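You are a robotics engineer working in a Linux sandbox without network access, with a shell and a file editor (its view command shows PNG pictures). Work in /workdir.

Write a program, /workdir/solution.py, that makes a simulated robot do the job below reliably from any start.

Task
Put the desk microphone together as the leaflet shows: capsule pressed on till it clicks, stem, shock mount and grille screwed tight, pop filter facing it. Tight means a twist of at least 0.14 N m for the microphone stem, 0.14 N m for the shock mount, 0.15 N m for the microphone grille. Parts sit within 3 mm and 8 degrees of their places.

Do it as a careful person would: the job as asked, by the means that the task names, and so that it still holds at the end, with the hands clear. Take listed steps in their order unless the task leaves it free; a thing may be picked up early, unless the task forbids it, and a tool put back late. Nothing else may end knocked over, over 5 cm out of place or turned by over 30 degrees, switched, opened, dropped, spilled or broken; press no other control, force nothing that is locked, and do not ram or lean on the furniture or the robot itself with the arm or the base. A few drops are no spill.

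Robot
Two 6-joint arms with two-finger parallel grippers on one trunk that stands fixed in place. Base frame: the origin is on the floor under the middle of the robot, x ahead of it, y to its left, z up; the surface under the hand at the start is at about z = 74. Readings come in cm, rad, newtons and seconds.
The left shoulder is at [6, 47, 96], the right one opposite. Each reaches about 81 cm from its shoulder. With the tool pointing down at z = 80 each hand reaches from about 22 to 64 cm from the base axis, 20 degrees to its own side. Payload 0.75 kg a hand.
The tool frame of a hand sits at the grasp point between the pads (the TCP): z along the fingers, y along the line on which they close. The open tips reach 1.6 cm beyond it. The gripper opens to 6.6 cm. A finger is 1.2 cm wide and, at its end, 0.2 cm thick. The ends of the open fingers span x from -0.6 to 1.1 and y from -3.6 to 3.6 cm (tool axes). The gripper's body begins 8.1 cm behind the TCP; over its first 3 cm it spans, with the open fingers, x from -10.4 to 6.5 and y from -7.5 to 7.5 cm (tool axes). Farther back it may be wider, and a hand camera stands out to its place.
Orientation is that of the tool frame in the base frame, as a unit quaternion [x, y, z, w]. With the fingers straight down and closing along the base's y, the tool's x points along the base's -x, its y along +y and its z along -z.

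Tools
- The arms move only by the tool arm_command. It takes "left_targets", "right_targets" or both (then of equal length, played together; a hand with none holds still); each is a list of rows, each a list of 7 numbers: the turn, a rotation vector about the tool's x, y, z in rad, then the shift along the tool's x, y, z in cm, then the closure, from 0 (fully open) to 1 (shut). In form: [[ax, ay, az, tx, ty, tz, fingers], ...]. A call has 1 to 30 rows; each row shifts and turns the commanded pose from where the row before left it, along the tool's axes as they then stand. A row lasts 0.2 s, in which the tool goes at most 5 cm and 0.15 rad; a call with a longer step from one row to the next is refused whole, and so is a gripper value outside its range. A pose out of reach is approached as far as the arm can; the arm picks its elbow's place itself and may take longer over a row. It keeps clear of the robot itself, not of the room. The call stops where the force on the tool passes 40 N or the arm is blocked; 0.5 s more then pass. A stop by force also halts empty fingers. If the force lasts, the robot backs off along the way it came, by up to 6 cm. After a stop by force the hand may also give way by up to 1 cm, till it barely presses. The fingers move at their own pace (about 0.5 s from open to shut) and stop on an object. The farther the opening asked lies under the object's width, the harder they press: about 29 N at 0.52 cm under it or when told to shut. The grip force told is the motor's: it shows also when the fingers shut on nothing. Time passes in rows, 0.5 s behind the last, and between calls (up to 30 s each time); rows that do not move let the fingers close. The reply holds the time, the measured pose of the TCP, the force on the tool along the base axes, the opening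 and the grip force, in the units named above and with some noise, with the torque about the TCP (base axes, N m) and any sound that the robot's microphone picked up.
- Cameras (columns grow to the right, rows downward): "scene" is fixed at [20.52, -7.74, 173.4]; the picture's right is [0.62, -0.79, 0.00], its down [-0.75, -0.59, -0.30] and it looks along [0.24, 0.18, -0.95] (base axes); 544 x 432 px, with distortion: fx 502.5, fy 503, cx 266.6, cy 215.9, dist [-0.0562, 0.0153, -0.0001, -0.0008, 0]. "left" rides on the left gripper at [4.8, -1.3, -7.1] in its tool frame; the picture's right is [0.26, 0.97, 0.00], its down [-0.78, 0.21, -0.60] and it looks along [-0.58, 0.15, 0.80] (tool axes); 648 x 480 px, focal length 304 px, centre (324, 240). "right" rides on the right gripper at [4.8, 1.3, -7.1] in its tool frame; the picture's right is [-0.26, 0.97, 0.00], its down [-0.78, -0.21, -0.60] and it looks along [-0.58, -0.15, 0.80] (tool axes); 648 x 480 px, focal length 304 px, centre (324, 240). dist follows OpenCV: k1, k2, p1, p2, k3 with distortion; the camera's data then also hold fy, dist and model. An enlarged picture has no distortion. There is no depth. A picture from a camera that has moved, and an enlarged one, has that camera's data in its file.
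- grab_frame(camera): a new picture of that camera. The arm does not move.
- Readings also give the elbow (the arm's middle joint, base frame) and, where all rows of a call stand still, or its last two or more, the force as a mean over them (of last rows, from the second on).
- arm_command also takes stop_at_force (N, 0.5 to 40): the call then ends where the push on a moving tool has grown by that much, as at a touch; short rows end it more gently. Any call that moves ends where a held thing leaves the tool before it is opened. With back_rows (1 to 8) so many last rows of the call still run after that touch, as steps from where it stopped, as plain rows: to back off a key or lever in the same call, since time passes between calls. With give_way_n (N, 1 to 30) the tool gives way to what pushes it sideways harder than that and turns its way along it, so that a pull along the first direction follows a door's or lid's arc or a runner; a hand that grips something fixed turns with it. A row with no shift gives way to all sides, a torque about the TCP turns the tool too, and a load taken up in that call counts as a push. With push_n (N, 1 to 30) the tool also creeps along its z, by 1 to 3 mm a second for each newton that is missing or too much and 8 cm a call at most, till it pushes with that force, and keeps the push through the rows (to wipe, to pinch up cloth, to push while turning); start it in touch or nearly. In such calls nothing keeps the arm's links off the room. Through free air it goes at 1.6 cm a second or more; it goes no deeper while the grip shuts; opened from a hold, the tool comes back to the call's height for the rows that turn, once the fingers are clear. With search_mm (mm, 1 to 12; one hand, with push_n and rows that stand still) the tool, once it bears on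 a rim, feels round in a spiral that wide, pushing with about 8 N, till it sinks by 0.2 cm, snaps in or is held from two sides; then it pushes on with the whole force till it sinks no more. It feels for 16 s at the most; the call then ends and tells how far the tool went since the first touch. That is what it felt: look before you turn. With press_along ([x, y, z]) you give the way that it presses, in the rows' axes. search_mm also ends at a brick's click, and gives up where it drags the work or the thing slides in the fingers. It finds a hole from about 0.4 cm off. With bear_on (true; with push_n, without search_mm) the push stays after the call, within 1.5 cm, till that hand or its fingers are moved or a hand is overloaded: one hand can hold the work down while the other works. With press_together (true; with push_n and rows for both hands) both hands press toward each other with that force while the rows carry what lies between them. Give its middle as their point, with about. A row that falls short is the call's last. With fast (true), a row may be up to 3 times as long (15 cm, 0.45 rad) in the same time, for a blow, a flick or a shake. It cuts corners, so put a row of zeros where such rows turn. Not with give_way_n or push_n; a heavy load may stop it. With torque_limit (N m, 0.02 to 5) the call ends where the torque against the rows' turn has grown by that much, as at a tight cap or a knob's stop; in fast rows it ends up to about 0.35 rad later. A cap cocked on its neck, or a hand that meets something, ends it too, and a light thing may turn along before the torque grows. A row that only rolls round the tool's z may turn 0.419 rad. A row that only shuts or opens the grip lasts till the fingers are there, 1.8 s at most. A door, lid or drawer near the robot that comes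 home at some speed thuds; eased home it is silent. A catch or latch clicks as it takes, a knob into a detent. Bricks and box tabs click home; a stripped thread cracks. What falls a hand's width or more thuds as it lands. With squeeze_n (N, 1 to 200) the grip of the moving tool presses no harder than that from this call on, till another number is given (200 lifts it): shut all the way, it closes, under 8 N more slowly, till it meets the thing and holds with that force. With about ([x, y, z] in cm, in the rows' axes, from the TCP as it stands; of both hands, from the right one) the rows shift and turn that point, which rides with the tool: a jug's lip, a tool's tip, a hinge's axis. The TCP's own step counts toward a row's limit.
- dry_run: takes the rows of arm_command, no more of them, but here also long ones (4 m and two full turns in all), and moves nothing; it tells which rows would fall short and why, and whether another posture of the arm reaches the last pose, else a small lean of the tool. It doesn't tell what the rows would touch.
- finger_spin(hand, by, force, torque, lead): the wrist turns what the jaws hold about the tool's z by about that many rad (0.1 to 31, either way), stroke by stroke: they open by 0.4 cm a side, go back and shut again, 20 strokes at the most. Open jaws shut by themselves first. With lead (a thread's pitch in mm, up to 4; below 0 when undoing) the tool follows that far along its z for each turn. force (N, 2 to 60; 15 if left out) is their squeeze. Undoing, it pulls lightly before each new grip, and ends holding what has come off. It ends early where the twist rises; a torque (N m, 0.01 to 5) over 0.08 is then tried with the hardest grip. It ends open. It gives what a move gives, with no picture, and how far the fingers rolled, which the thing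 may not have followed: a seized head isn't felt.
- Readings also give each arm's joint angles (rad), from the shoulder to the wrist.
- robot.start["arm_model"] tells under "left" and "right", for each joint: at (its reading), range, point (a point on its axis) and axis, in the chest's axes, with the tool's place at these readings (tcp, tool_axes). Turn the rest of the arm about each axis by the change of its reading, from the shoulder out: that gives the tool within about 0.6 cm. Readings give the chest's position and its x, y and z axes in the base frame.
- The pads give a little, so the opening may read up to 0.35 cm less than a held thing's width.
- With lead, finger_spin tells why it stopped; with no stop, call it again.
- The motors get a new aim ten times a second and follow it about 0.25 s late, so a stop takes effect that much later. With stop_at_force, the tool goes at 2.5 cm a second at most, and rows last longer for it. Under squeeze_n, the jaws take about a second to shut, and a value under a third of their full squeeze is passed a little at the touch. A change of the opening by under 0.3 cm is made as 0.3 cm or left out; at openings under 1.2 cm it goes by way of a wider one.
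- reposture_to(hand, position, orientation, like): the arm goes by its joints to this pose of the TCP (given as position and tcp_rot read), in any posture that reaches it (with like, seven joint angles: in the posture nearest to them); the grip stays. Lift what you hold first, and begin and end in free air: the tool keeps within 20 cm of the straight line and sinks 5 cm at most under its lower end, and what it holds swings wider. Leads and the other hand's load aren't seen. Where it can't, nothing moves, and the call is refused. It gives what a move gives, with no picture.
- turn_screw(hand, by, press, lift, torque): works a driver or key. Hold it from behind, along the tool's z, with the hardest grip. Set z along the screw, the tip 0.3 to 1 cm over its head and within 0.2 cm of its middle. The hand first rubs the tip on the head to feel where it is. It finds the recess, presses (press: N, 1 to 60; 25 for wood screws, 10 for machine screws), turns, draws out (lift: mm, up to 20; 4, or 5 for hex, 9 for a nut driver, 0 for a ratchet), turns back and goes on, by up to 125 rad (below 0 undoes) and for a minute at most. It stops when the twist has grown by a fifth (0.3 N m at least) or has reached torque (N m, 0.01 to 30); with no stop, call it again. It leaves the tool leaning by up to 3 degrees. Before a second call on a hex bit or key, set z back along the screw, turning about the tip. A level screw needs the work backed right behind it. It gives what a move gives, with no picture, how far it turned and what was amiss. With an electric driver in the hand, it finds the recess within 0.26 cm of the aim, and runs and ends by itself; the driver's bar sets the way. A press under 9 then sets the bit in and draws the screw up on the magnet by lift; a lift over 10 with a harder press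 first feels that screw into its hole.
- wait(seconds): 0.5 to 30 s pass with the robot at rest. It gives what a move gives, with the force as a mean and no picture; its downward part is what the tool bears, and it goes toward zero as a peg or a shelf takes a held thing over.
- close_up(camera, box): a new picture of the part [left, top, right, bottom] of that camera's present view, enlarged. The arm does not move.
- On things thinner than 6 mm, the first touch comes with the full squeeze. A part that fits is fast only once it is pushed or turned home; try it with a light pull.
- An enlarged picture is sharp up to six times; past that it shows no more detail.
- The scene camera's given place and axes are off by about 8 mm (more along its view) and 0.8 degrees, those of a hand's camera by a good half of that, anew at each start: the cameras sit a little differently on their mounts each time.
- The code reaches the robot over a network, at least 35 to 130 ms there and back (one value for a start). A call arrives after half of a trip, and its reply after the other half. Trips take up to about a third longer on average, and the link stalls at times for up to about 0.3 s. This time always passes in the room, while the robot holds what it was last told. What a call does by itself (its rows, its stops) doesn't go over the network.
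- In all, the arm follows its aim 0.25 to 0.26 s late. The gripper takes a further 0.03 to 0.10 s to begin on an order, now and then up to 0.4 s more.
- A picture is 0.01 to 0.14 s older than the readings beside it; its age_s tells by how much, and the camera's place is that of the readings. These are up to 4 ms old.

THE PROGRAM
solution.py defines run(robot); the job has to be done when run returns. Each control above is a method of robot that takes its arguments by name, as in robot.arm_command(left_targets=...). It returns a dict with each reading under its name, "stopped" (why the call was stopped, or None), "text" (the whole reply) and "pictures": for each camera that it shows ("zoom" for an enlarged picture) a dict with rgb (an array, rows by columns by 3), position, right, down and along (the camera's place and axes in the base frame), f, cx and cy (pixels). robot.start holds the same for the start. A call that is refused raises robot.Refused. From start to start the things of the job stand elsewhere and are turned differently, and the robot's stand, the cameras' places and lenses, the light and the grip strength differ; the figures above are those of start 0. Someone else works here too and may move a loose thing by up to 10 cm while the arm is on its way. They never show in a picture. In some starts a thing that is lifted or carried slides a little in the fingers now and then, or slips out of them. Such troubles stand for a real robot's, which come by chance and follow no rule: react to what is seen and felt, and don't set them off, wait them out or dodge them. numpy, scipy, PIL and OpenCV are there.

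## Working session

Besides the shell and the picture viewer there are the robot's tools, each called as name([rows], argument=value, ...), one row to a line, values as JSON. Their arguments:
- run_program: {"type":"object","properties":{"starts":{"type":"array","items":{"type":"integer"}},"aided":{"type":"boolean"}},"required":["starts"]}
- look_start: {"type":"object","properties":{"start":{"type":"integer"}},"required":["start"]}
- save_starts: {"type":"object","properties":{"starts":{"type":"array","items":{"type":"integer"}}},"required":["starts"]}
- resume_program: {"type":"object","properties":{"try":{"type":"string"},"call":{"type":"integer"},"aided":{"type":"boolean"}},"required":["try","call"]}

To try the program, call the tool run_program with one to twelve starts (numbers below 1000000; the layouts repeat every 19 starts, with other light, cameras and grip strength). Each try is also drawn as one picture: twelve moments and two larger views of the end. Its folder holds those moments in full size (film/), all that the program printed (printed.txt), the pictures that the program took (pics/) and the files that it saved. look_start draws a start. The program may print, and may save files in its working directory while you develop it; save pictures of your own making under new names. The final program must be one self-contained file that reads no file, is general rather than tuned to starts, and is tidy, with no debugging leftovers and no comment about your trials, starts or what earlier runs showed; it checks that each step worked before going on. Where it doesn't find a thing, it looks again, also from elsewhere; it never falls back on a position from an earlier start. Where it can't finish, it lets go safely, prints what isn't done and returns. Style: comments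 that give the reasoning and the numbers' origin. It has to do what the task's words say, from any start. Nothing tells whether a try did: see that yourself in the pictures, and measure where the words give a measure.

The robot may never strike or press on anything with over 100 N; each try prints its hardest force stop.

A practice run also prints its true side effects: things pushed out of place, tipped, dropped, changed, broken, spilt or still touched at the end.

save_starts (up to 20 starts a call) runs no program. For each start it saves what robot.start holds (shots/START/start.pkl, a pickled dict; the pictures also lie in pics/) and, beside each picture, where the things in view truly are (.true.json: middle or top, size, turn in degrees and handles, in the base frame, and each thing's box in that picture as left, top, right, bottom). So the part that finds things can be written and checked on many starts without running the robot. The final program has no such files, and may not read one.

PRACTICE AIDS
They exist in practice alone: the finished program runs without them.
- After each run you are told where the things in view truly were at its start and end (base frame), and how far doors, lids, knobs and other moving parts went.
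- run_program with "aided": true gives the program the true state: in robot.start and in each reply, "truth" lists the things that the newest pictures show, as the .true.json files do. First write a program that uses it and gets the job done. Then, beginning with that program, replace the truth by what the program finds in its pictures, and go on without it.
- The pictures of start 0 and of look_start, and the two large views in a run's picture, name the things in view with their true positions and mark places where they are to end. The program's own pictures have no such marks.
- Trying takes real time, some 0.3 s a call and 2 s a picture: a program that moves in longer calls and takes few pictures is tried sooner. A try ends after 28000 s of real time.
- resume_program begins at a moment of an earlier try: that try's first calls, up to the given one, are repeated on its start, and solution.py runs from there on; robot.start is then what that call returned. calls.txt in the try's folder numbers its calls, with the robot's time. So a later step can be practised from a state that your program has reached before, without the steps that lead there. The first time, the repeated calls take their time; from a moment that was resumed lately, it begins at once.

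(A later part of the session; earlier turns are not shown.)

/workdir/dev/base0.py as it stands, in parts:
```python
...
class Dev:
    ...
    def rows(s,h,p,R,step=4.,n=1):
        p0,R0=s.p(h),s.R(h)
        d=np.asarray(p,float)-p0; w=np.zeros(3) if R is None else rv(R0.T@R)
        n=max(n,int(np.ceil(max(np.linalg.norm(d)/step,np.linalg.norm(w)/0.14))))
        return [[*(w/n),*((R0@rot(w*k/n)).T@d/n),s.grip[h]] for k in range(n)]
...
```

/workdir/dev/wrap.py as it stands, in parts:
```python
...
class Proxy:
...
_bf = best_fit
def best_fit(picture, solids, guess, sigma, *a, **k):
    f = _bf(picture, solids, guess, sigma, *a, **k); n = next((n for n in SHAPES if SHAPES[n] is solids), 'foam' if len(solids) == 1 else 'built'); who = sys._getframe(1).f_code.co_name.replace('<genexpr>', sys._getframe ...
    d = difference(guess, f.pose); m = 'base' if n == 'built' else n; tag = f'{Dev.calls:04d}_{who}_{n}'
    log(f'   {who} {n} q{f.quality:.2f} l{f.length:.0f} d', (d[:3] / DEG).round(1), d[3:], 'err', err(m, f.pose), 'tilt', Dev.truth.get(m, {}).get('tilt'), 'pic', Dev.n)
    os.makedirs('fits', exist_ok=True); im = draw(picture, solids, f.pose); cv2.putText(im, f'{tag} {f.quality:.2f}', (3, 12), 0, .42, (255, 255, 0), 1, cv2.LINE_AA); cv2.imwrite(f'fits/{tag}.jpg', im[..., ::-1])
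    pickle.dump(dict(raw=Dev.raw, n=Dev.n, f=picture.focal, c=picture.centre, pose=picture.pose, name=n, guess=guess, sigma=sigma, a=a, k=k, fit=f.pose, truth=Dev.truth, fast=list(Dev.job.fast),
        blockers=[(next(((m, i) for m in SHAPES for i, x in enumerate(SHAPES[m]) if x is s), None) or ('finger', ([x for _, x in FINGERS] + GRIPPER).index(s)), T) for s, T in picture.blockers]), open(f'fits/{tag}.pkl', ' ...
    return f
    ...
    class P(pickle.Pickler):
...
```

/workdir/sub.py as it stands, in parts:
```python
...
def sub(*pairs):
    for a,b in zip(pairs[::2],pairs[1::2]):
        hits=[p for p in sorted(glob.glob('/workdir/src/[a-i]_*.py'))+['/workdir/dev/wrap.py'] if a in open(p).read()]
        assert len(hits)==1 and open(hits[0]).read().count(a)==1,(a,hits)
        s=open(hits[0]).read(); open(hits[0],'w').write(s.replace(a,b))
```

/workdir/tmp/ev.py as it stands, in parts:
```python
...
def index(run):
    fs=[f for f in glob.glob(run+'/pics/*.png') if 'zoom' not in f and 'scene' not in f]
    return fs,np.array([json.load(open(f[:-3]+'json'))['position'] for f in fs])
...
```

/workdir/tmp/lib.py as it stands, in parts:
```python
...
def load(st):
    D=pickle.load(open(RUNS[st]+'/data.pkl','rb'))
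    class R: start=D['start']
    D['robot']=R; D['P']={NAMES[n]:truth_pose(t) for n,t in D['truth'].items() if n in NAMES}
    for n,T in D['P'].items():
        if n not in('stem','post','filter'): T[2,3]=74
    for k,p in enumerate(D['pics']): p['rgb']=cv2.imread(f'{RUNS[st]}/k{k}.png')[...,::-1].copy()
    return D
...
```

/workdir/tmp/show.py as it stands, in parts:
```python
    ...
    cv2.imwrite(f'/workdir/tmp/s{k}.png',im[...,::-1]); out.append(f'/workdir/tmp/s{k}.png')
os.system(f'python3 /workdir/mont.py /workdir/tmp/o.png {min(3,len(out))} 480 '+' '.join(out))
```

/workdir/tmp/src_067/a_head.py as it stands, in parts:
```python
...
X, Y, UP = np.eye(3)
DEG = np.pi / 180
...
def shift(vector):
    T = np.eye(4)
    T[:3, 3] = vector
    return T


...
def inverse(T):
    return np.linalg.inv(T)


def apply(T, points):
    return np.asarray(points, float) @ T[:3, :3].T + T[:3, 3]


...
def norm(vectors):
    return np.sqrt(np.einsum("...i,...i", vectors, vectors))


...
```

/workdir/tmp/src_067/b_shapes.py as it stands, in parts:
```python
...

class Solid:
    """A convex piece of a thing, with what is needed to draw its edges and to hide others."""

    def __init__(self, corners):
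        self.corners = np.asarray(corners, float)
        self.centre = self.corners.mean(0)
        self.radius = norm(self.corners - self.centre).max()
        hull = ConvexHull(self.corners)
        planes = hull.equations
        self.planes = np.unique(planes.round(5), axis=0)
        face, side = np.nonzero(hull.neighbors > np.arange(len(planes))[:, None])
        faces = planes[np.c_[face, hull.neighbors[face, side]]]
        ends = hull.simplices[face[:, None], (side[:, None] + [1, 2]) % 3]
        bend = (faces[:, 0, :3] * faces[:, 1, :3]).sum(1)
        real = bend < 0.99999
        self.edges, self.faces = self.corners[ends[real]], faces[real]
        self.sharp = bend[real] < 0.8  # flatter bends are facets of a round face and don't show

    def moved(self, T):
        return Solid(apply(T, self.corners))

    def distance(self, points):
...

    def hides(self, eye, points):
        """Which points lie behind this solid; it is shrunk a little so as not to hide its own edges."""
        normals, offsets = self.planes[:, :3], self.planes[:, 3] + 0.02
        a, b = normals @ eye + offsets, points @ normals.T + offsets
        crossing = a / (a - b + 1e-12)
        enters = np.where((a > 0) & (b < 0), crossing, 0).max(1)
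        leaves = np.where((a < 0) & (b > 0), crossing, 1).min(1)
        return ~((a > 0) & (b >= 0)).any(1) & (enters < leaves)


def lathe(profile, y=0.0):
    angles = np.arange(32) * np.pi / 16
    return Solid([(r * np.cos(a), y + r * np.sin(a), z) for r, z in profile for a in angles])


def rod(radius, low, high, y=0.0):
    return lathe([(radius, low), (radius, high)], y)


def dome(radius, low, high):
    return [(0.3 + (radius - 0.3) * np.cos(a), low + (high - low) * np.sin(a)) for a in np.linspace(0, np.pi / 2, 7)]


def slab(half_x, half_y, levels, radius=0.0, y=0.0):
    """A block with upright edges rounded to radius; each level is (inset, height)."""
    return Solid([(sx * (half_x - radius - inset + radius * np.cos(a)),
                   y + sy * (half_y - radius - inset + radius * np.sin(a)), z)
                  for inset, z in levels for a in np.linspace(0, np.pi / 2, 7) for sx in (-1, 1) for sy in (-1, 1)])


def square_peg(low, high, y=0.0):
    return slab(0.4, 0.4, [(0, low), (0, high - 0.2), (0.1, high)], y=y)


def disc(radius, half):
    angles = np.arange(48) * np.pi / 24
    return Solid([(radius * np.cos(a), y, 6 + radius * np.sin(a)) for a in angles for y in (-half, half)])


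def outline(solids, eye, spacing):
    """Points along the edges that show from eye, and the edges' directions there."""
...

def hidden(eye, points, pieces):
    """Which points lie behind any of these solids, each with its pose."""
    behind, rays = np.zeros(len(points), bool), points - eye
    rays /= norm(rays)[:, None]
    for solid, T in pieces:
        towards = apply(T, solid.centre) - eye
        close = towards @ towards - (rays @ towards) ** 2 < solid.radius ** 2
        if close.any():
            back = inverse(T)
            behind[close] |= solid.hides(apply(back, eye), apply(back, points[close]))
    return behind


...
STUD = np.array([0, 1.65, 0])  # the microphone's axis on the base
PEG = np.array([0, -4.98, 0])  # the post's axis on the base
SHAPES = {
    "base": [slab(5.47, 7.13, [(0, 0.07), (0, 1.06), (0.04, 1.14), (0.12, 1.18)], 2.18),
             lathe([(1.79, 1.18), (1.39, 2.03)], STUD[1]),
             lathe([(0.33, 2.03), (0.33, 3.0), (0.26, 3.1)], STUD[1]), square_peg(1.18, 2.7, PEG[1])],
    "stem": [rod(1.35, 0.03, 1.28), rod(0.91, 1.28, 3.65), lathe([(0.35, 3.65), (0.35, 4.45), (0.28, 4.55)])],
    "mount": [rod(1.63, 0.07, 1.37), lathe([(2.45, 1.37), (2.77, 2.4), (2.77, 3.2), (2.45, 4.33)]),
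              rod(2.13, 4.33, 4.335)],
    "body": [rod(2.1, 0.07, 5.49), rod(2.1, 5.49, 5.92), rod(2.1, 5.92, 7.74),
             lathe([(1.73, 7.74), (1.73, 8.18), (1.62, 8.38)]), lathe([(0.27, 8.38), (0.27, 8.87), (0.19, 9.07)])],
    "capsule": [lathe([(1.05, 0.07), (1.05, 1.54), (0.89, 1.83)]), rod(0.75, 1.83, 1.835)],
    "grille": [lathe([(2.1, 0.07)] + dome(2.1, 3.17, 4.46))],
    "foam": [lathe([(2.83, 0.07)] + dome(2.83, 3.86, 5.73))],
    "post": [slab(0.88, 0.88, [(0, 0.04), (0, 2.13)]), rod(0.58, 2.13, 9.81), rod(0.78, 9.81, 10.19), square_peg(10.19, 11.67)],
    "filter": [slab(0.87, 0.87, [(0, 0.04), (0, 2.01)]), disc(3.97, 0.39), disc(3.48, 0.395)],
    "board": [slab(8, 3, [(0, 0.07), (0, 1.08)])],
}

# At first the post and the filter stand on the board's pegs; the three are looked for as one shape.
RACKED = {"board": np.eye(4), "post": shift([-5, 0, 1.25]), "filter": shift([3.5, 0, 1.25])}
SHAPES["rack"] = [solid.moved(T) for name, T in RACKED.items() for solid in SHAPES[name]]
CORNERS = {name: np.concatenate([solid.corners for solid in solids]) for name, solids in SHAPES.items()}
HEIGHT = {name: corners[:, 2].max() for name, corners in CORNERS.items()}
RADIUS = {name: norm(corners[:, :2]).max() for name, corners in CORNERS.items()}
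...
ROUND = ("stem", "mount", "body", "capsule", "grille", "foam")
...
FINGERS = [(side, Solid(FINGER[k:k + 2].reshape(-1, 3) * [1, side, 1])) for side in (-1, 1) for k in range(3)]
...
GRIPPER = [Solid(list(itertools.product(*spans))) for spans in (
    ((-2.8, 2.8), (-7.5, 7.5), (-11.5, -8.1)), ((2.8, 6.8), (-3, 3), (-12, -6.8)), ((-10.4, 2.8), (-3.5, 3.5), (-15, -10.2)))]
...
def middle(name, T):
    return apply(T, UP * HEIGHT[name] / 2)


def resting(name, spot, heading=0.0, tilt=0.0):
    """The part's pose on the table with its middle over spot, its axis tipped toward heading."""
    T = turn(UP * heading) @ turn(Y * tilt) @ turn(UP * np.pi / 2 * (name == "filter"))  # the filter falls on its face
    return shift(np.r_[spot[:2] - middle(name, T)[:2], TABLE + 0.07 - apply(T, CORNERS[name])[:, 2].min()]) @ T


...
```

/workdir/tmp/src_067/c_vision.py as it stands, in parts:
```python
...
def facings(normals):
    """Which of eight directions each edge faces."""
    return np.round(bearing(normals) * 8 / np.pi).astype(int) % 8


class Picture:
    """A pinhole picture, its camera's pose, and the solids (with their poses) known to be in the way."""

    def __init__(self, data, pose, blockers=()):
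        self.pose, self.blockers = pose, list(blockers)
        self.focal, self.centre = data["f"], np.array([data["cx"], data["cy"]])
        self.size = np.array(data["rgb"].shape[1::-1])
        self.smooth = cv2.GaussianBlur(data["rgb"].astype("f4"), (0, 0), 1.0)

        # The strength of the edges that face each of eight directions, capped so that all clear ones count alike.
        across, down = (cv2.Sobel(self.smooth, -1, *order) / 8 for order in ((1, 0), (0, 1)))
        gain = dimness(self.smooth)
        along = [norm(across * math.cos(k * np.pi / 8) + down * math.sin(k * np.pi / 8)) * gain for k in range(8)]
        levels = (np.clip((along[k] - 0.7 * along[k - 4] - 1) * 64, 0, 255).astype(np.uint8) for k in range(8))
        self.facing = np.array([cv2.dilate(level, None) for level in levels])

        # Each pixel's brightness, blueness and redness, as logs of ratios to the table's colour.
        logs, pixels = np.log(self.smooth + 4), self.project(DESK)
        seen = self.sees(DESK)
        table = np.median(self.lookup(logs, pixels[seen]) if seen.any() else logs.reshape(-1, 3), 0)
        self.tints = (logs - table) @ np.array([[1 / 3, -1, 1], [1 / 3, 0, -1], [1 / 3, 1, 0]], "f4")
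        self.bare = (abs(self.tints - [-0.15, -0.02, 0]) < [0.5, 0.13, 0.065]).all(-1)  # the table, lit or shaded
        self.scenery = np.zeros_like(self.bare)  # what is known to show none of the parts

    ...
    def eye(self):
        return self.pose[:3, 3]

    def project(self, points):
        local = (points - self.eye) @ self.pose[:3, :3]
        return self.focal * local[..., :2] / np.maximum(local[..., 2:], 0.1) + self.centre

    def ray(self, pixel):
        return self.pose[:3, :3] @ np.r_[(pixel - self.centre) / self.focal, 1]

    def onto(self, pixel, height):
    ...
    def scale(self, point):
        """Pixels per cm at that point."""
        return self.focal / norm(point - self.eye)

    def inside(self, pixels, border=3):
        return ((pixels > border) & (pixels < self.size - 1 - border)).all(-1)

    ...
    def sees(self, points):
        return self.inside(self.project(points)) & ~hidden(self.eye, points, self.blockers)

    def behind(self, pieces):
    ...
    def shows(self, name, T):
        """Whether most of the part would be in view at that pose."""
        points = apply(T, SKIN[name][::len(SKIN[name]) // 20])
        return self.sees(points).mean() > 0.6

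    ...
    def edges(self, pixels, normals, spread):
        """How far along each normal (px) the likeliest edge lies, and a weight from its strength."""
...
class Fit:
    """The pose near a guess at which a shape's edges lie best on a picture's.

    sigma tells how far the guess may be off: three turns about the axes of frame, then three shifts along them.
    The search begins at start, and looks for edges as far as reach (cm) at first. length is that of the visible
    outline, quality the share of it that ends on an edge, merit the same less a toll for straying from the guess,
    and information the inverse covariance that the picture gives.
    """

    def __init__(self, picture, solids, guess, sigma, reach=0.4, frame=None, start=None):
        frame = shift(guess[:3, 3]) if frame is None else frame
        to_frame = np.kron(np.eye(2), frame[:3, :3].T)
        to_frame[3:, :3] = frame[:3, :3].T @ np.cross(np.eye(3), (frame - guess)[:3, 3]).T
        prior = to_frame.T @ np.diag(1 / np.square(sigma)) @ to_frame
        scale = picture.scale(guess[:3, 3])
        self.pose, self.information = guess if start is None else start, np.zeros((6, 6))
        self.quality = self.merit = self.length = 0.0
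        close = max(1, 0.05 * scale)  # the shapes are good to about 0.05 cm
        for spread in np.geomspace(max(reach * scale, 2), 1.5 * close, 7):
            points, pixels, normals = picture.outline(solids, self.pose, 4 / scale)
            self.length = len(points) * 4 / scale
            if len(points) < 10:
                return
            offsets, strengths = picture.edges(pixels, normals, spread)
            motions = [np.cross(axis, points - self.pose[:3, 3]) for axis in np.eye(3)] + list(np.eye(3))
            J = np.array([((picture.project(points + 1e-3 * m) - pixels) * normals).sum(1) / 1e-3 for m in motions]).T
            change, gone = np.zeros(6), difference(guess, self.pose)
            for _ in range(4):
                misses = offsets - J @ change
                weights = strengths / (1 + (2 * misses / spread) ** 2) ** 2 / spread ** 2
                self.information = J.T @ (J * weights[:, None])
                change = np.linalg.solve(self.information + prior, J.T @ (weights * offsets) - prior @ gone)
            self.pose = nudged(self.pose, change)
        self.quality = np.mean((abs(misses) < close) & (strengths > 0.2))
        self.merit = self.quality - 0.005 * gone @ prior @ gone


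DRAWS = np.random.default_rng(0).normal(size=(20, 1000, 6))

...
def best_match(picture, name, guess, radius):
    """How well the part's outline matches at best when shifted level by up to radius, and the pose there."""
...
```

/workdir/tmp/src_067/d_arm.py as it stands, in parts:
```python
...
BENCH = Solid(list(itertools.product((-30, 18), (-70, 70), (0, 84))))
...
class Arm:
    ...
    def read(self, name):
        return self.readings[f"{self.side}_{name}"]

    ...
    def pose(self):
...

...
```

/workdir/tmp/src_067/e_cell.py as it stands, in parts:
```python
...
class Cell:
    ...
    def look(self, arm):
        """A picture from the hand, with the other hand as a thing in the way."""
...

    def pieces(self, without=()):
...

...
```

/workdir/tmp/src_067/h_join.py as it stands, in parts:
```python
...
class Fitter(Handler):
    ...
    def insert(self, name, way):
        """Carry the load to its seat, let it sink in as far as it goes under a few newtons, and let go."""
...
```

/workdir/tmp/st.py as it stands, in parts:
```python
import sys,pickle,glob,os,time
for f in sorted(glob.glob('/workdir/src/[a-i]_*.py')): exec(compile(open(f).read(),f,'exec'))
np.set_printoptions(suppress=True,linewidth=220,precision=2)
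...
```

```bash
cd /workdir; for d in runs/068*; do echo == $d; grep -a "RESULT\|trouble\|Error" $d/log.txt | sed 's/^ *[0-9]* *[0-9]* //; s/RESULT //; s/  */ /g' | cut -c1-110; done; tail -12 runs/068_start33/log.txt | cut -c1-250
```

```text
== runs/068_start32
DROP foam from [ 41.68 -15.23 78.79] to ([54.0, -21.7, 76.7], 76.0, 90)
DROP body from [34.07 -8.3 80.21] to ([30.7, -1.9, 76.1], 30.0, 90)
DROP stem from [40.64 1.37 83.07] to ([34.8, 4.3, 75.1], -101.0, 97)
skip capsule
!! trouble: the fingers don't get to the mount
DROP mount from None to ([30.4, 5.1, 76.2], 23.0, 0)
DROP post from [ 64.68 -19.05 82.25] to ([68.8, -10.8, 74.9], -83.0, 91)
DROP filter from [46.35 -8.79 80.15] to ([52.8, -7.6, 75.4], -88.0, 102)
DROP grille from [39.23 16.59 83.05] to ([25.2, 20.2, 76.1], -105.0, 90)
== runs/068_start33
!! trouble: the foam has slid in the fingers
== runs/068_start34
DROP body from [39.49 -6.6 82.42] to ([39.7, -6.4, 79.9], 46.0, 0)
DROP grille from [ 51.42 -12.27 82.67] to ([54.6, -10.8, 76.1], -159.0, 90)
DROP capsule from [37.12 9.13 84.11] to ([45.8, 4.4, 74.9], -25.0, 0)
DROP foam from [ 42.84 -12.15 82.6 ] to ([21.1, -16.0, 76.7], -168.0, 90)
DROP stem from [38.75 16.08 83.67] to ([39.7, 10.6, 75.1], 51.0, 97)
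DROP post from [49.03 -9.94 81.81] to ([39.3, -9.8, 76.1], 127.0, 97)
DROP mount from [39.14 17.45 81.51] to ([38.2, 22.5, 76.4], -114.0, 54)
DROP filter from [ 54.81 -16.1 83.64] to ([63.6, -34.7, 75.0], 99.0, 90)
== runs/068_start35
DROP body from [52.33 9.89 86.12] to ([52.2, 9.7, 78.6], 174.0, 0)
DROP grille from [44.27 -8.79 78.51] to ([53.5, 2.3, 76.1], 144.0, 90)
DROP foam from [43.32 -2.08 81.56] to ([39.8, -5.8, 76.7], 177.0, 90)
DROP mount from [39.45 5.51 78.72] to ([38.9, 5.0, 76.2], -173.0, 0)
DROP capsule from [ 41.03 -13.33 81.51] to ([29.8, -8.9, 75.0], -123.0, 90)
DROP stem from [41.6 12.81 81.59] to ([41.6, 8.1, 75.1], -123.0, 97)
DROP post from [ 44.41 -12.48 80.95] to ([44.3, -0.8, 74.9], 149.0, 91)
DROP filter from [37.08 -9.82 84.46] to ([27.7, -14.8, 74.7], -58.0, 94)
== runs/068_start36
DROP foam from [42.91 1.92 82.49] to ([34.8, 5.3, 76.8], 27.0, 180)
DROP filter from [ 42.69 -14.9 80.73] to ([35.2, -18.6, 74.7], -86.0, 94)
DROP post from [ 42.91 -16.07 84.45] to ([50.0, -20.9, 74.9], -132.0, 91)
DROP body from [46.79 11.34 84.84] to ([66.3, 15.9, 76.1], 36.0, 90)
DROP grille from [44.64 -6.75 85.5 ] to ([67.4, 0.3, 76.1], 162.0, 90)
DROP stem from [39.36 8.54 85.48] to ([41.3, 3.6, 75.1], 140.0, 97)
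DROP mount from [42.54 -8.11 84.99] to ([34.4, 2.6, 76.2], -146.0, 0)
DROP capsule from [ 59.22 -21.86 82.01] to ([60.3, -27.0, 75.0], 18.0, 90)
== runs/068_start37
!! trouble: the grille has slid in the fingers
DROP grille from None to ([33.3, 7.4, 76.2], -44.0, 0)
DROP stem from [37.54 6.3 80.24] to ([41.6, 3.1, 75.1], -129.0, 97)
DROP filter from [38.43 2.96 86.02] to ([24.4, 2.7, 74.7], -42.0, 94)
DROP capsule from [ 35.11 -10.32 82.86] to ([34.2, -16.6, 75.0], 11.0, 90)
DROP foam from [ 54.38 -22.11 83.26] to ([45.4, -39.3, 76.7], 57.0, 90)
DROP body from [43.48 4.87 83.95] to ([54.1, 9.0, 76.1], -39.0, 90)
DROP post from [36.49 -8.7 79.41] to ([30.4, -8.5, 75.6], -3.0, 101)
DROP mount from [37.71 -8.75 84.4 ] to ([40.2, -10.2, 77.5], -118.0, 180)
                    ~~~~~~~~~^^
  File "solution.py", line 2152, in collect
    job.choose_site(); job.arrange([]); job.slide()
                       ~~~~~~~~~~~^^^^
  File "solution.py", line 1543, in arrange
    self.take(name, pick)
    ~~~~~~~~~^^^^^^^^^^^^
  File "solution.py", line 1499, in take
    raise Askew(f"the {name} has slid in the fingers")
<run_path>.Askew: the foam has slid in the fingers

 122   245 END ['base'] cpu 43 real 190 mem 569
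```

```bash
cd /workdir; cat > tmp/dl.py <<'E'
import sys,pickle,glob,os,time
sys.path.insert(0,'/workdir')
for f in sorted(glob.glob(os.environ.get('S','/workdir/src')+'/[a-i]_*.py')): exec(compile(open(f).read(),f,'exec'))
np.set_printoptions(suppress=True,linewidth=220,precision=2)
FF=[x for _,x in FINGERS]+GRIPPER
def unpack(p):
    rgb=cv2.imdecode(p['rgb'],1); P=Picture(dict(p,rgb=rgb),p['pose'],[(FF[i],T) for i,T in p['blockers']]); P.rgb=rgb; return P
CASES=sorted(glob.glob('/workdir/runs/06[89]_*/drop*.pkl'))
def tag(f): return f.split('start')[1][:2]+'.'+f[-5]
def crop(P,c,w,size=240,shapes=None):
    k=size/(w*P.scale(c)); u=P.project(c); im=(255*(P.rgb/255)**.7).astype('u1')
    o=cv2.warpAffine(im,np.c_[np.eye(2)*k,size/2-k*u],(size,size),flags=cv2.INTER_CUBIC)
    for solids,T in shapes or []:
        for v in (P.outline(solids,T,size/50/k/P.scale(c))[1]-u)*k+size/2: cv2.circle(o,tuple((v*16).astype(int).tolist()),14,(255,0,0),-1,cv2.LINE_AA,4)
    return o
def sheet(ims,cols,out='/workdir/tmp/o.png'):
    ims=ims+[ims[0]*0]*(-len(ims)%cols)
    cv2.imwrite(out,np.vstack([np.hstack(ims[i:i+cols]) for i in range(0,len(ims),cols)])[...,::-1])
def label(o,t): cv2.putText(o,t,(2,12),0,.42,(255,255,0),1,cv2.LINE_AA); return o
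E
cat > tmp/v1.py <<'E'
exec(open('/workdir/tmp/dl.py').read())
ims=[]
for n in sys.argv[1:]:
  for f in CASES:
    D=pickle.load(open(f,'rb'))
    if D['name']!=n or n not in D['truth']: continue
    t=D['truth'][n]
    if t['tilt']==0: continue
    c=np.array(t['centre'])+[.3,0,0]; w=max(t['size'])*1.5+1.5
    for p in [D['scene']]+(D['close']+[D['close'][0]]*3)[:3]: ims.append(label(crop(unpack(p),c,w,190),f"{tag(f)} {t['tilt']}"))
sheet(ims,8)
E
python3 tmp/v1.py capsule grille foam mount
```

```text
(no output)
```

View /workdir/tmp/o.png

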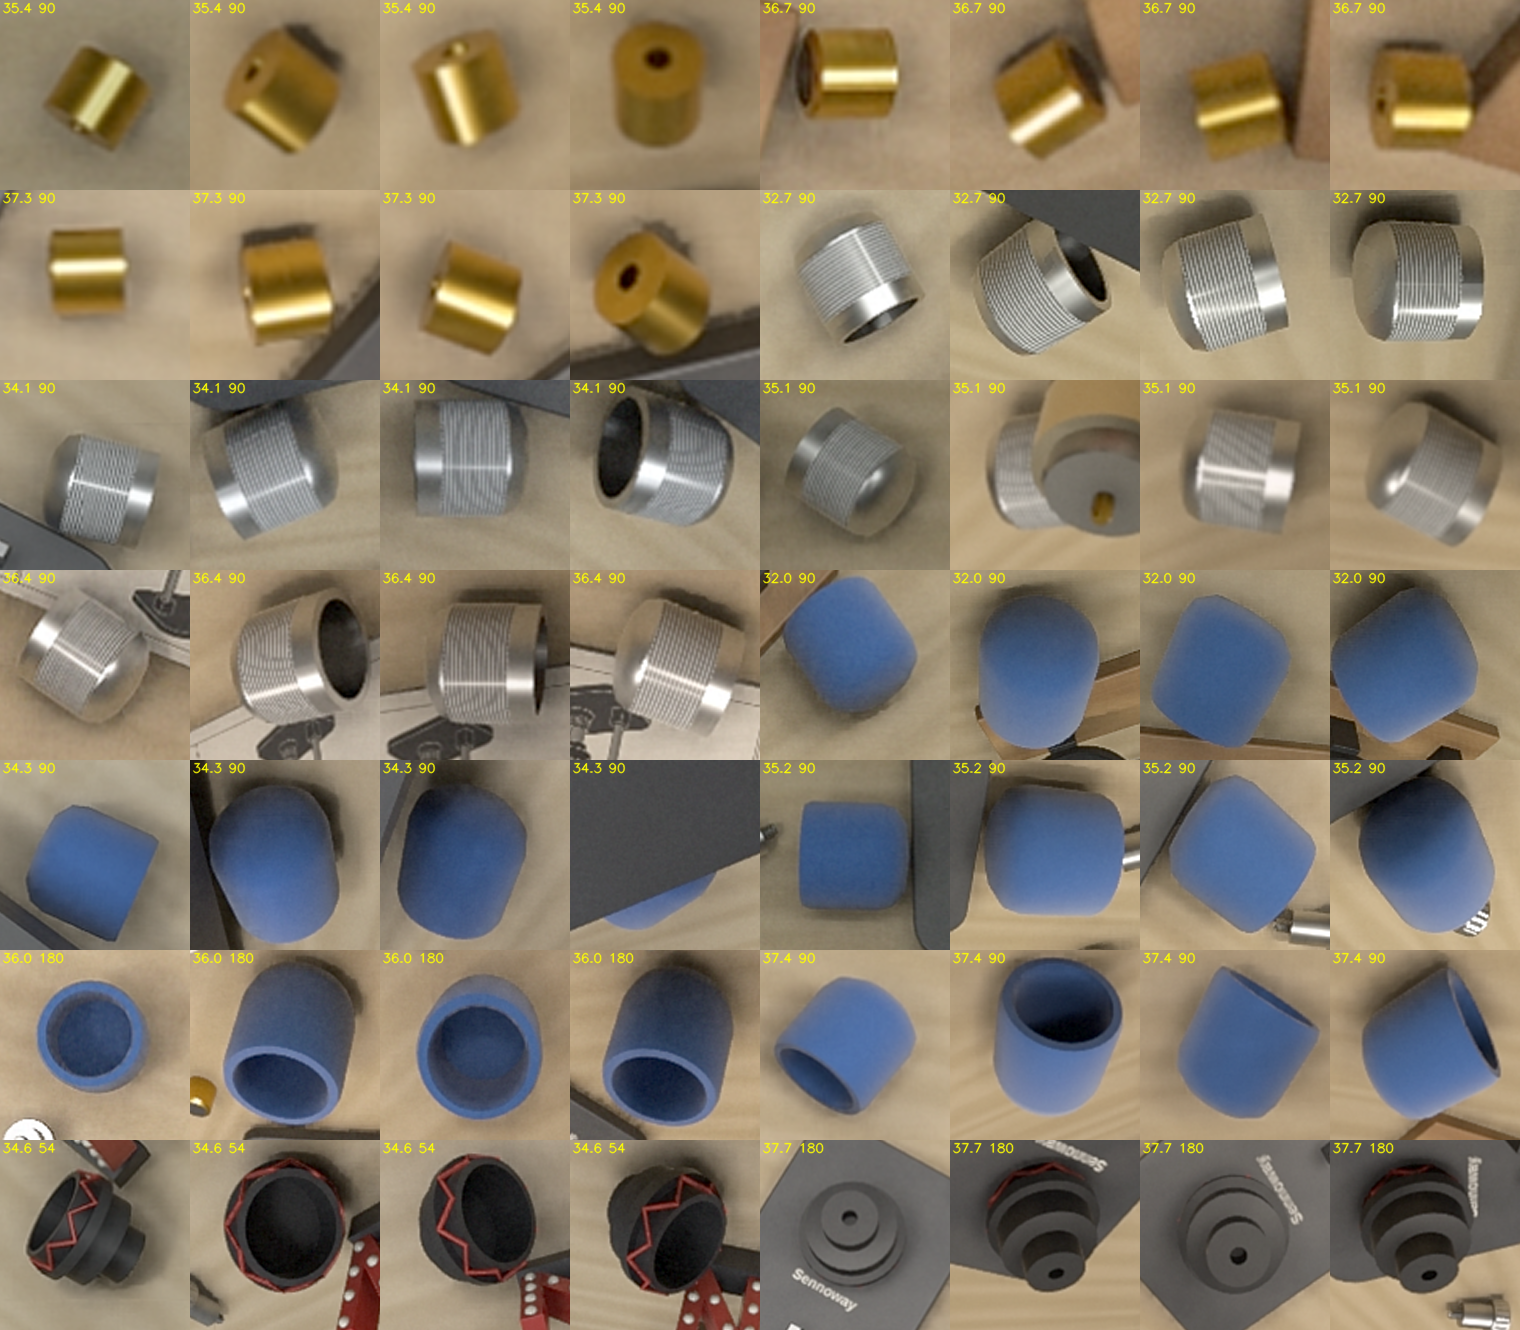

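```bash
cd /workdir; sed -i 's/w=max(t\[.size.\])\*1.5+1.5/w=max(t["size"])*1.25+1.5/' tmp/v1.py; python3 tmp/v1.py body post filter
```

```text
(no output)
```

View /workdir/tmp/o.png

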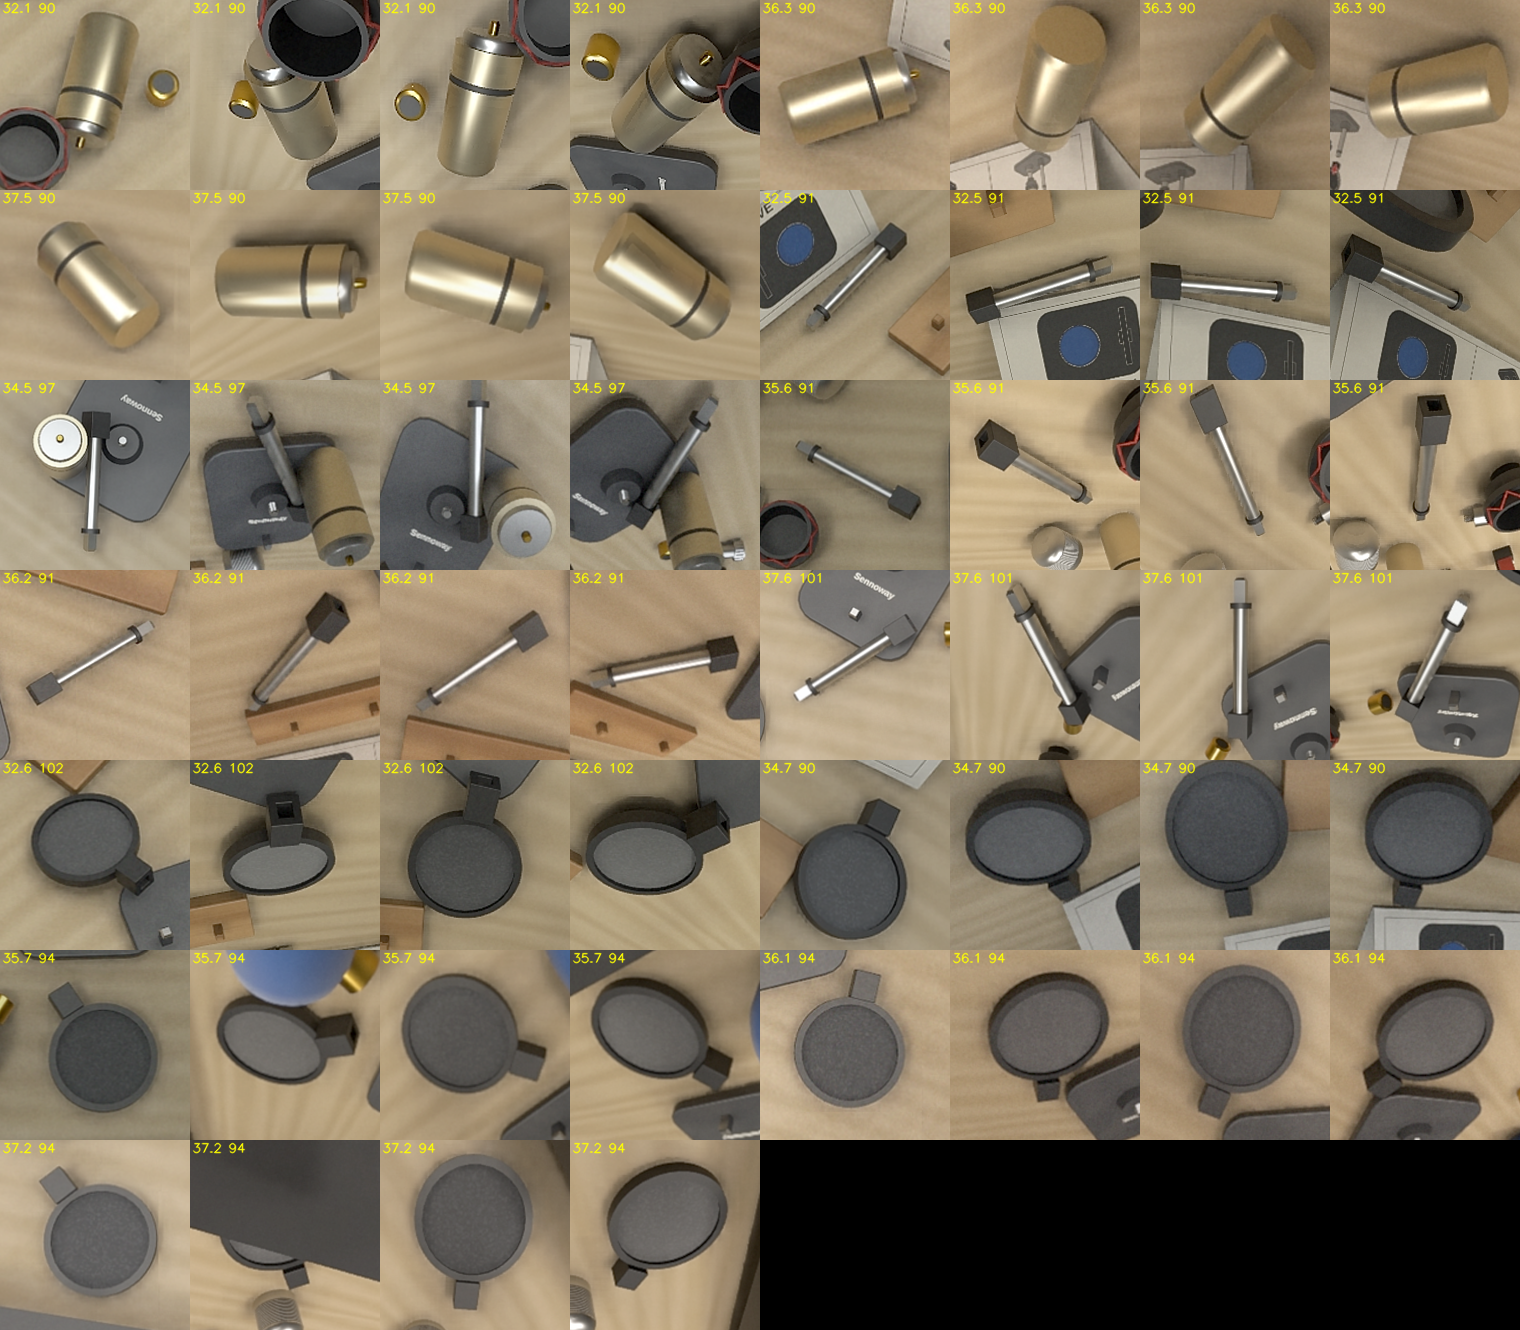

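```bash
cd /workdir; cat > tmp/e1.py <<'E'
from sub import sub
E
cat sub.py; grep -n "Fit(\|best_fit(\|\.hides(\|TINT" src/[a-i]_*.py | cut -c1-150; ls tmp/*.py | tr '\n' ' '; ls runs | grep "^04[56]" | wc -l
```

```text
import glob
def sub(*pairs):
    for a,b in zip(pairs[::2],pairs[1::2]):
        hits=[p for p in sorted(glob.glob('/workdir/src/[a-i]_*.py'))+['/workdir/dev/wrap.py'] if a in open(p).read()]
        assert len(hits)==1 and open(hits[0]).read().count(a)==1,(a,hits)
        s=open(hits[0]).read(); open(hits[0],'w').write(s.replace(a,b))
src/b_shapes.py:88:    seen = ~np.any([solid.hides(eye, points) for solid in solids], 0)
src/b_shapes.py:101:            behind[close] |= solid.hides(apply(back, eye), apply(back, points[close]))
src/b_shapes.py:137:TINTS = {"base": (-0.7, 0.39, -0.13), "rack": (-0.65, -0.05, 0.05), "board": (-0.5, -0.1, 0.08),
src/b_shapes.py:141:TINT_SPREAD = {name: (0.6, 0.28, 0.1) if name in ("body", "mount") else (0.35, 0.2, 0.08) for name in TINTS}
src/c_vision.py:177:def best_fit(picture, solids, guess, sigma, frame=None):
src/c_vision.py:181:    best = Fit(picture, solids, guess, sigma, 0.2, frame)
src/c_vision.py:197:            fit = Fit(picture, solids, guess, sigma, 0.12, frame, frame @ moves[0] @ inverse(frame) @ guess)
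src/c_vision.py:240:    wrong = norm((np.median(picture.tints[inner], 0) - TINTS[name]) / TINT_SPREAD[name])
src/c_vision.py:246:    fit = Fit(picture, SHAPES[name], guess, [tilting, tilting, 0.15, 0.5, 0.5, 0.15 + 2 * tilting])
src/g_hand.py:12:        fit = best_fit(self.look(arm).behind(self.pieces([name])), SHAPES[name], guess,
src/g_hand.py:23:        fit = best_fit(picture.behind(self.pieces(self.fast)), solids, base, [0.01, 0.01, turned, 0.4, 0.4, 0.25],
src/g_hand.py:42:        fit, pivoted, sunk = (best_fit(picture, solids, shift(-drop * UP) @ guess,
src/h_join.py:28:        fit, askew = (best_fit(picture, SHAPES[name], shift(0.6 * rise * UP) @ home,
src/i_job.py:22:                    fit = Fit(picture, SHAPES["base"], guess, [0.15] * 3 + [3] * 3, 0.7)
tmp/cal.py tmp/cal2.py tmp/cal3.py tmp/col.py tmp/collect.py tmp/det.py tmp/dl.py tmp/drop.py tmp/e1.py tmp/ev.py tmp/fing.py tmp/fing2.py tmp/g1.py tmp/g2.py tmp/g3.py tmp/geo.py tmp/glob1.py tmp/glob2.py tmp/glob3.py tmp/lib.py tmp/map.py tmp/plan.py tmp/prof.py tmp/rect.py tmp/sfm.py tmp/show.py tmp/st.py tmp/t.py tmp/t1.py tmp/t2.py tmp/t3.py tmp/t4.py tmp/taps.py tmp/tint.py tmp/v1.py tmp/x.py 16
```

```bash
cd /workdir; cat > tmp/e1.py <<'E'
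import sys; sys.path.insert(0,'/workdir')
from sub import sub
sub('''    def __init__(self, corners):
        self.corners = np.asarray(corners, float)
''','''    def __init__(self, corners, paint=None):
        self.corners, self.paint = np.asarray(corners, float), paint
''',
'''        return Solid(apply(T, self.corners))
''','''        return Solid(apply(T, self.corners), self.paint)
''',
'''    def hides(self, eye, points):
        """Which points lie behind this solid; it is shrunk a little so as not to hide its own edges."""
        normals, offsets = self.planes[:, :3], self.planes[:, 3] + 0.02
        a, b = normals @ eye + offsets, points @ normals.T + offsets
        crossing = a / (a - b + 1e-12)
        enters = np.where((a > 0) & (b < 0), crossing, 0).max(1)
        leaves = np.where((a < 0) & (b > 0), crossing, 1).min(1)
        return ~((a > 0) & (b >= 0)).any(1) & (enters < leaves)
''','''    def depth(self, eye, rays, inset=0.0):
        """At what multiple of its length each ray from eye enters the solid, shrunk by inset (inf if it misses)."""
        normals = self.planes[:, :3]
        slopes = rays @ normals.T + 1e-12
        crossings = -(normals @ eye + self.planes[:, 3] + inset) / slopes
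        enters = np.where(slopes < 0, crossings, 0).max(1)
        return np.where(enters < np.where(slopes > 0, crossings, np.inf).min(1), enters, np.inf)
''',
'''    seen = ~np.any([solid.hides(eye, points) for solid in solids], 0)
''','''    seen = np.min([solid.depth(eye, points - eye, INSET) for solid in solids], 0) > 1
''',
'''def hidden(eye, points, pieces):
    """Which points lie behind any of these solids, each with its pose."""
    behind, rays = np.zeros(len(points), bool), points - eye
    rays /= norm(rays)[:, None]
    for solid, T in pieces:
        towards = apply(T, solid.centre) - eye
        close = towards @ towards - (rays @ towards) ** 2 < solid.radius ** 2
        if close.any():
            back = inverse(T)
            behind[close] |= solid.hides(apply(back, eye), apply(back, points[close]))
    return behind
''','''def depths(eye, rays, pieces, inset=0.0):
    """The depth along each ray of each of these solids, given with their poses."""
    found, directions = np.full((len(pieces), len(rays)), np.inf), rays / norm(rays)[:, None]
    for row, (solid, T) in zip(found, pieces):
        towards = apply(T, solid.centre) - eye
        close = towards @ towards - (directions @ towards) ** 2 < solid.radius ** 2
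        if close.any():
            row[close] = solid.depth(apply(inverse(T), eye), rays[close] @ T[:3, :3], inset)
    return found


def painted(**groups):
    """The solids of all groups, each marked with its group's paint."""
    return [Solid(solid.corners, paint) for paint, solids in groups.items() for solid in solids]
''',
'''        return self.inside(self.project(points)) & ~hidden(self.eye, points, self.blockers)
''','''        return self.inside(self.project(points)) & (depths(self.eye, points - self.eye, self.blockers, INSET) > 1).all(0)
''',
'''class Solid:
''','''INSET = 0.02  # solids are shrunk by this much so as not to hide their own edges


class Solid:
''',
'''        return self.pose[:3, :3] @ np.r_[(pixel - self.centre) / self.focal, 1]
''','''        return np.insert((pixel - self.centre) / self.focal, 2, 1, -1) @ self.pose[:3, :3].T
''')
s=open('/workdir/src/b_shapes.py').read()
a,b=s.index('SHAPES = {'),s.index('# At first the post')
s=s[:a]+'''SHAPES = {
    "base": painted(grey=[slab(5.47, 7.13, [(0, 0.07), (0, 1.06), (0.04, 1.14), (0.12, 1.18)], 2.18),
                          lathe([(1.79, 1.18), (1.39, 2.03)], STUD[1])],
                    steel=[lathe([(0.33, 2.03), (0.33, 3.0), (0.26, 3.1)], STUD[1]), square_peg(1.18, 2.7, PEG[1])]),
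    "stem": painted(steel=[rod(1.35, 0.03, 1.28), rod(0.91, 1.28, 3.65),
                           lathe([(0.35, 3.65), (0.35, 4.45), (0.28, 4.55)])], hole=[spot(0.36, 0.025)]),
    "mount": painted(black=[rod(1.63, 0.07, 1.37), lathe([(2.45, 1.37), (2.77, 2.4), (2.77, 3.2), (2.45, 4.33)])],
                     hole=[spot(2.13, 4.33), spot(0.36, 0.065)]),
    "body": painted(champagne=[rod(2.1, 0.07, 5.49), rod(2.1, 5.92, 7.74)], black=[rod(2.1, 5.49, 5.92)],
                    steel=[lathe([(1.73, 7.74), (1.73, 8.18), (1.62, 8.38)])],
                    brass=[lathe([(0.27, 8.38), (0.27, 8.87), (0.19, 9.07)])]),
    "capsule": painted(brass=[lathe([(1.05, 0.07), (1.05, 1.54), (0.89, 1.83)])], black=[spot(0.75, 1.83)],
                       hole=[spot(0.28, 0.065)]),
    "grille": painted(steel=[lathe([(2.1, 0.07)] + dome(2.1, 3.17, 4.46))], hole=[spot(1.76, 0.065)]),
    "foam": painted(blue=[lathe([(2.83, 0.07)] + dome(2.83, 3.86, 5.73)), spot(2.15, 0.065)]),
    "post": painted(black=[slab(0.88, 0.88, [(0, 0.04), (0, 2.13)]), rod(0.78, 9.81, 10.19)],
                    steel=[rod(0.58, 2.13, 9.81), square_peg(10.19, 11.67)]),
    "filter": painted(black=[slab(0.87, 0.87, [(0, 0.04), (0, 2.01)]), disc(3.97, 0.39), disc(3.48, 0.395)]),
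    "board": painted(wood=[slab(8, 3, [(0, 0.07), (0, 1.08)])]),
}

'''+s[b:]
s=s.replace('''def dome(''','''def patch(radius, height):
    """A round hole or marking on a flat end."""
    return rod(radius, height, height + 0.005)


def dome(''',1).replace('spot(','patch(')
open('/workdir/src/b_shapes.py','w').write(s)
sub('''    """The pose near a guess at which a shape's edges lie best on a picture's.
''','''    """The pose near a guess at which a shape's edges lie best on those in one or more pictures.
''',
'''the inverse covariance that the picture gives.''','''the inverse covariance that the pictures give.''',
'''    def __init__(self, picture, solids, guess, sigma, reach=0.4''','''    def __init__(self, pictures, solids, guess, sigma, reach=0.4''',
'''        scale = picture.scale(guess[:3, 3])
        self.pose, self.information''','''        scale = pictures[0].scale(guess[:3, 3])
        self.pose, self.information''',
'''            points, pixels, normals = picture.outline(solids, self.pose, 4 / scale)
            self.length = len(points) * 4 / scale
            if len(points) < 10:
                return
            offsets, strengths = picture.edges(pixels, normals, spread)
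            motions = [np.cross(axis, points - self.pose[:3, 3]) for axis in np.eye(3)] + list(np.eye(3))
            J = np.array([((picture.project(points + 1e-3 * m) - pixels) * normals).sum(1) / 1e-3 for m in motions]).T
''','''            rows = []
            for picture in pictures:
                points, pixels, normals = picture.outline(solids, self.pose, 4 / scale)
                self.length = len(points) * 4 / scale
                if len(points) < 10:
                    return
                motions = [np.cross(axis, points - self.pose[:3, 3]) for axis in np.eye(3)] + list(np.eye(3))
                slopes = [((picture.project(points + 1e-3 * m) - pixels) * normals).sum(1) / 1e-3 for m in motions]
                rows.append((np.transpose(slopes), *picture.edges(pixels, normals, spread)))
            J, offsets, strengths = map(np.concatenate, zip(*rows))
''',
'''def best_fit(picture, solids, guess, sigma, frame=None):
    """A single''','''def best_fit(pictures, solids, guess, sigma, frame=None):
    """A single''',
'''    best = Fit(picture, solids, guess, sigma, 0.2, frame)
    points, _, normals = picture.outline(solids, guess, 3 / picture.scale(guess[:3, 3]))
    if len(points) < 20:
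        return best
    some = np.linspace(0, len(points) - 1, 100).astype(int)
    points, ways = apply(inverse(frame), points[some]), facings(normals[some])
    moves, scores = np.zeros((*DRAWS.shape[:2], 4, 4)) + np.eye(4), []
    for draws, M in zip(1.2 * DRAWS, moves):
        M[:, :3] = np.dstack([Rotation.from_rotvec(draws[:, :3] * sigma[:3]).as_matrix(), draws[:, 3:] * sigma[3:]])
        pixels = picture.project(np.c_[points, np.ones(100)] @ (frame @ M)[:, :3].transpose(0, 2, 1))
        x, y = np.clip(pixels + 0.5, 0, picture.size - 1).astype(int).T
        scores.append(picture.facing[ways[:, None], y, x].mean(0) / 255 - 0.005 * np.square(draws).sum(1))
    moves = moves.reshape(-1, 4, 4)[np.argsort(-np.ravel(scores))[:1000]]
''','''    best = Fit(pictures, solids, guess, sigma, 0.2, frame)
    moves, scores = np.zeros((len(DRAWS), 4, 4)) + np.eye(4), -0.005 * np.square(DRAWS).sum(1)
    moves[:, :3] = np.dstack([Rotation.from_rotvec(DRAWS[:, :3] * sigma[:3]).as_matrix(), DRAWS[:, 3:] * sigma[3:]])
    for picture in pictures:
        points, _, normals = picture.outline(solids, guess, 3 / picture.scale(guess[:3, 3]))
        if len(points) < 20:
            return best
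        some = np.linspace(0, len(points) - 1, 100).astype(int)
        points, ways = apply(inverse(frame), points[some]), facings(normals[some])
        for poses, share in zip(np.split(frame @ moves, 20), np.split(scores, 20)):
            pixels = picture.project(np.c_[points, np.ones(100)] @ poses[:, :3].transpose(0, 2, 1))
            x, y = np.clip(pixels + 0.5, 0, picture.size - 1).astype(int).T
            share += picture.facing[ways[:, None], y, x].mean(0) / 255 / len(pictures)
    moves = moves[np.argsort(-scores)[:1000]]
''',
'''            fit = Fit(picture, solids, guess, sigma, 0.12''','''            fit = Fit(pictures, solids, guess, sigma, 0.12''',
'''DRAWS = np.random.default_rng(0).normal(size=(20, 1000, 6))''','''DRAWS = np.random.default_rng(0).normal(0, 1.2, (20000, 6))''',
'''    fit = Fit(picture, SHAPES[name], guess, [tilting''','''    fit = Fit([picture], SHAPES[name], guess, [tilting''',
'''best_fit(self.look(arm).behind(self.pieces([name])), SHAPES''','''best_fit([self.look(arm).behind(self.pieces([name]))], SHAPES''',
'''best_fit(picture.behind(self.pieces(self.fast)), solids''','''best_fit([picture.behind(self.pieces(self.fast))], solids''',
'''(best_fit(picture, solids, shift(-drop''','''(best_fit([picture], solids, shift(-drop''',
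'''(best_fit(picture, SHAPES[name], shift(0.6''','''(best_fit([picture], SHAPES[name], shift(0.6''',
'''Fit(picture, SHAPES["base"]''','''Fit([picture], SHAPES["base"]''',
'''def best_fit(picture, solids, guess, sigma, *a, **k):
    f = _bf(picture, solids, guess, sigma, *a, **k);''','''def best_fit(pictures, solids, guess, sigma, *a, **k):
    f = _bf(pictures, solids, guess, sigma, *a, **k); picture = pictures[0]
    if len(pictures) > 1: return f
    pass;''',
"'foam' if len(solids) == 1 else","'foam' if len(solids) == 2 else")
E
python3 tmp/e1.py; export OMP_NUM_THREADS=1 OPENBLAS_NUM_THREADS=1
cat > tmp/gt.py <<'E'
exec(open('/workdir/tmp/dl.py').read())
GT=pickle.load(open('/workdir/tmp/gt.pkl','rb')) if os.path.exists('/workdir/tmp/gt.pkl') else {}
for f in CASES:
    D=pickle.load(open(f,'rb')); n=D['name']
    if n not in D['truth'] or (f in GT and n not in sys.argv[1:]): continue
    t=D['truth'][n]; K=D['known']
    off=apply(K['base'],UP*D['truth']['base']['size'][2]/2)-D['truth']['base']['centre'] if 'base' in D['truth'] else 0*UP
    c=np.array(t['centre'])+np.clip(off,-.7,.7)*[1,1,0]
    pics=[unpack(p) for p in D['close']]
    pics=[p.behind([(BENCH,np.eye(4))]) for p in pics]
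    res=[]
    for h in (np.arange(0,360,15)*DEG if t['tilt'] not in (0,180) or n not in ROUND else [0]):
        T=resting(n,c,h,t['tilt']*DEG); T=shift(c-middle(n,T))@T
        ps=[p for p in pics if p.shows(n,T)]
        if ps: res.append((np.mean([best_match(p,n,T,.7)[0] for p in ps]),T,ps))
    if not res: continue
    res.sort(key=lambda r:-r[0])
    fit=max((best_fit(ps,SHAPES[n],T,[.1,.1,.15,.3,.3,.15],shift(c)) for _,T,ps in res[:5]),key=lambda f:f.quality)
    GT[f]=fit.pose; print(tag(f),n,t['tilt'],f'{fit.quality:.2f}',round(np.degrees(np.arccos(fit.pose[2,2]))),middle(n,fit.pose)-c,flush=True)
pickle.dump(GT,open('/workdir/tmp/gt.pkl','wb'))
E
time python3 tmp/gt.py
```

```text
32.0 foam 90 0.79 90 [-0.17 -0.22 -0.18]
32.1 body 90 0.75 89 [ 0.01  0.09 -0.3 ]
32.2 stem 97 0.64 96 [ 0.2  -0.   -0.16]
32.4 mount 0 0.66 1 [ 0.02 -0.03 -0.08]
32.5 post 91 0.86 91 [-0.01 -0.32 -0.21]
32.6 filter 102 0.74 101 [-0.08 -0.23 -0.11]
32.7 grille 90 0.87 89 [ 0.15  0.08 -0.1 ]
34.0 body 0 0.74 2 [ 0.09  0.01 -0.09]
34.1 grille 90 0.78 87 [ 0.02 -0.08 -0.05]
34.2 capsule 0 0.69 1 [ 0.07 -0.07 -0.17]
34.3 foam 90 0.85 91 [-0.02 -0.02  0.1 ]
34.4 stem 97 0.69 97 [ 0.09  0.05 -0.11]
34.5 post 97 0.48 97 [ 0.14 -0.33 -0.02]
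34.6 mount 54 0.55 54 [ 0.11  0.06 -0.24]
34.7 filter 90 0.76 91 [-0.11 -0.2   0.05]
35.0 body 0 0.67 0 [ 0.04  0.08 -0.11]
35.1 grille 90 0.66 89 [ 0.06  0.1  -0.09]
35.2 foam 90 0.81 89 [ 0.04 -0.11 -0.06]
35.3 mount 0 0.64 1 [-0.12  0.12 -0.04]
35.4 capsule 90 0.74 89 [-0.   -0.09 -0.13]
35.5 stem 97 0.70 96 [-0.08  0.1  -0.12]
35.6 post 91 0.87 90 [ 0.07  0.04 -0.13]
35.7 filter 94 0.75 94 [-0.01 -0.06 -0.2 ]
36.0 foam 180 0.56 179 [-0.07  0.17 -0.14]
36.1 filter 94 0.75 94 [-0.05  0.01 -0.14]
36.2 post 91 0.77 90 [-0.03 -0.06 -0.09]
36.3 body 90 0.78 90 [ 0.08  0.07 -0.16]
36.4 grille 90 0.68 89 [ 0.02  0.14 -0.1 ]
36.5 stem 97 0.69 97 [ 0.    0.15 -0.11]
36.6 mount 0 0.73 0 [-0.04  0.03 -0.04]
36.7 capsule 90 0.86 90 [ 0.09 -0.06 -0.1 ]
37.0 grille 0 0.75 1 [-0.04  0.01 -0.24]
37.1 stem 97 0.80 97 [-0.15  0.2  -0.19]
37.2 filter 94 0.85 94 [ 0.02 -0.05 -0.27]
37.3 capsule 90 0.72 90 [-0.   -0.1   0.01]
37.4 foam 90 0.68 89 [0.02 0.07 0.1 ]
37.5 body 90 0.85 91 [-0.04  0.22 -0.21]
37.6 post 101 0.74 102 [ 0.01 -0.01 -0.13]
37.7 mount 180 0.54 179 [-0.04  0.03 -0.18]
real	2m35.295s
user	2m34.179s
sys	0m0.349s
```

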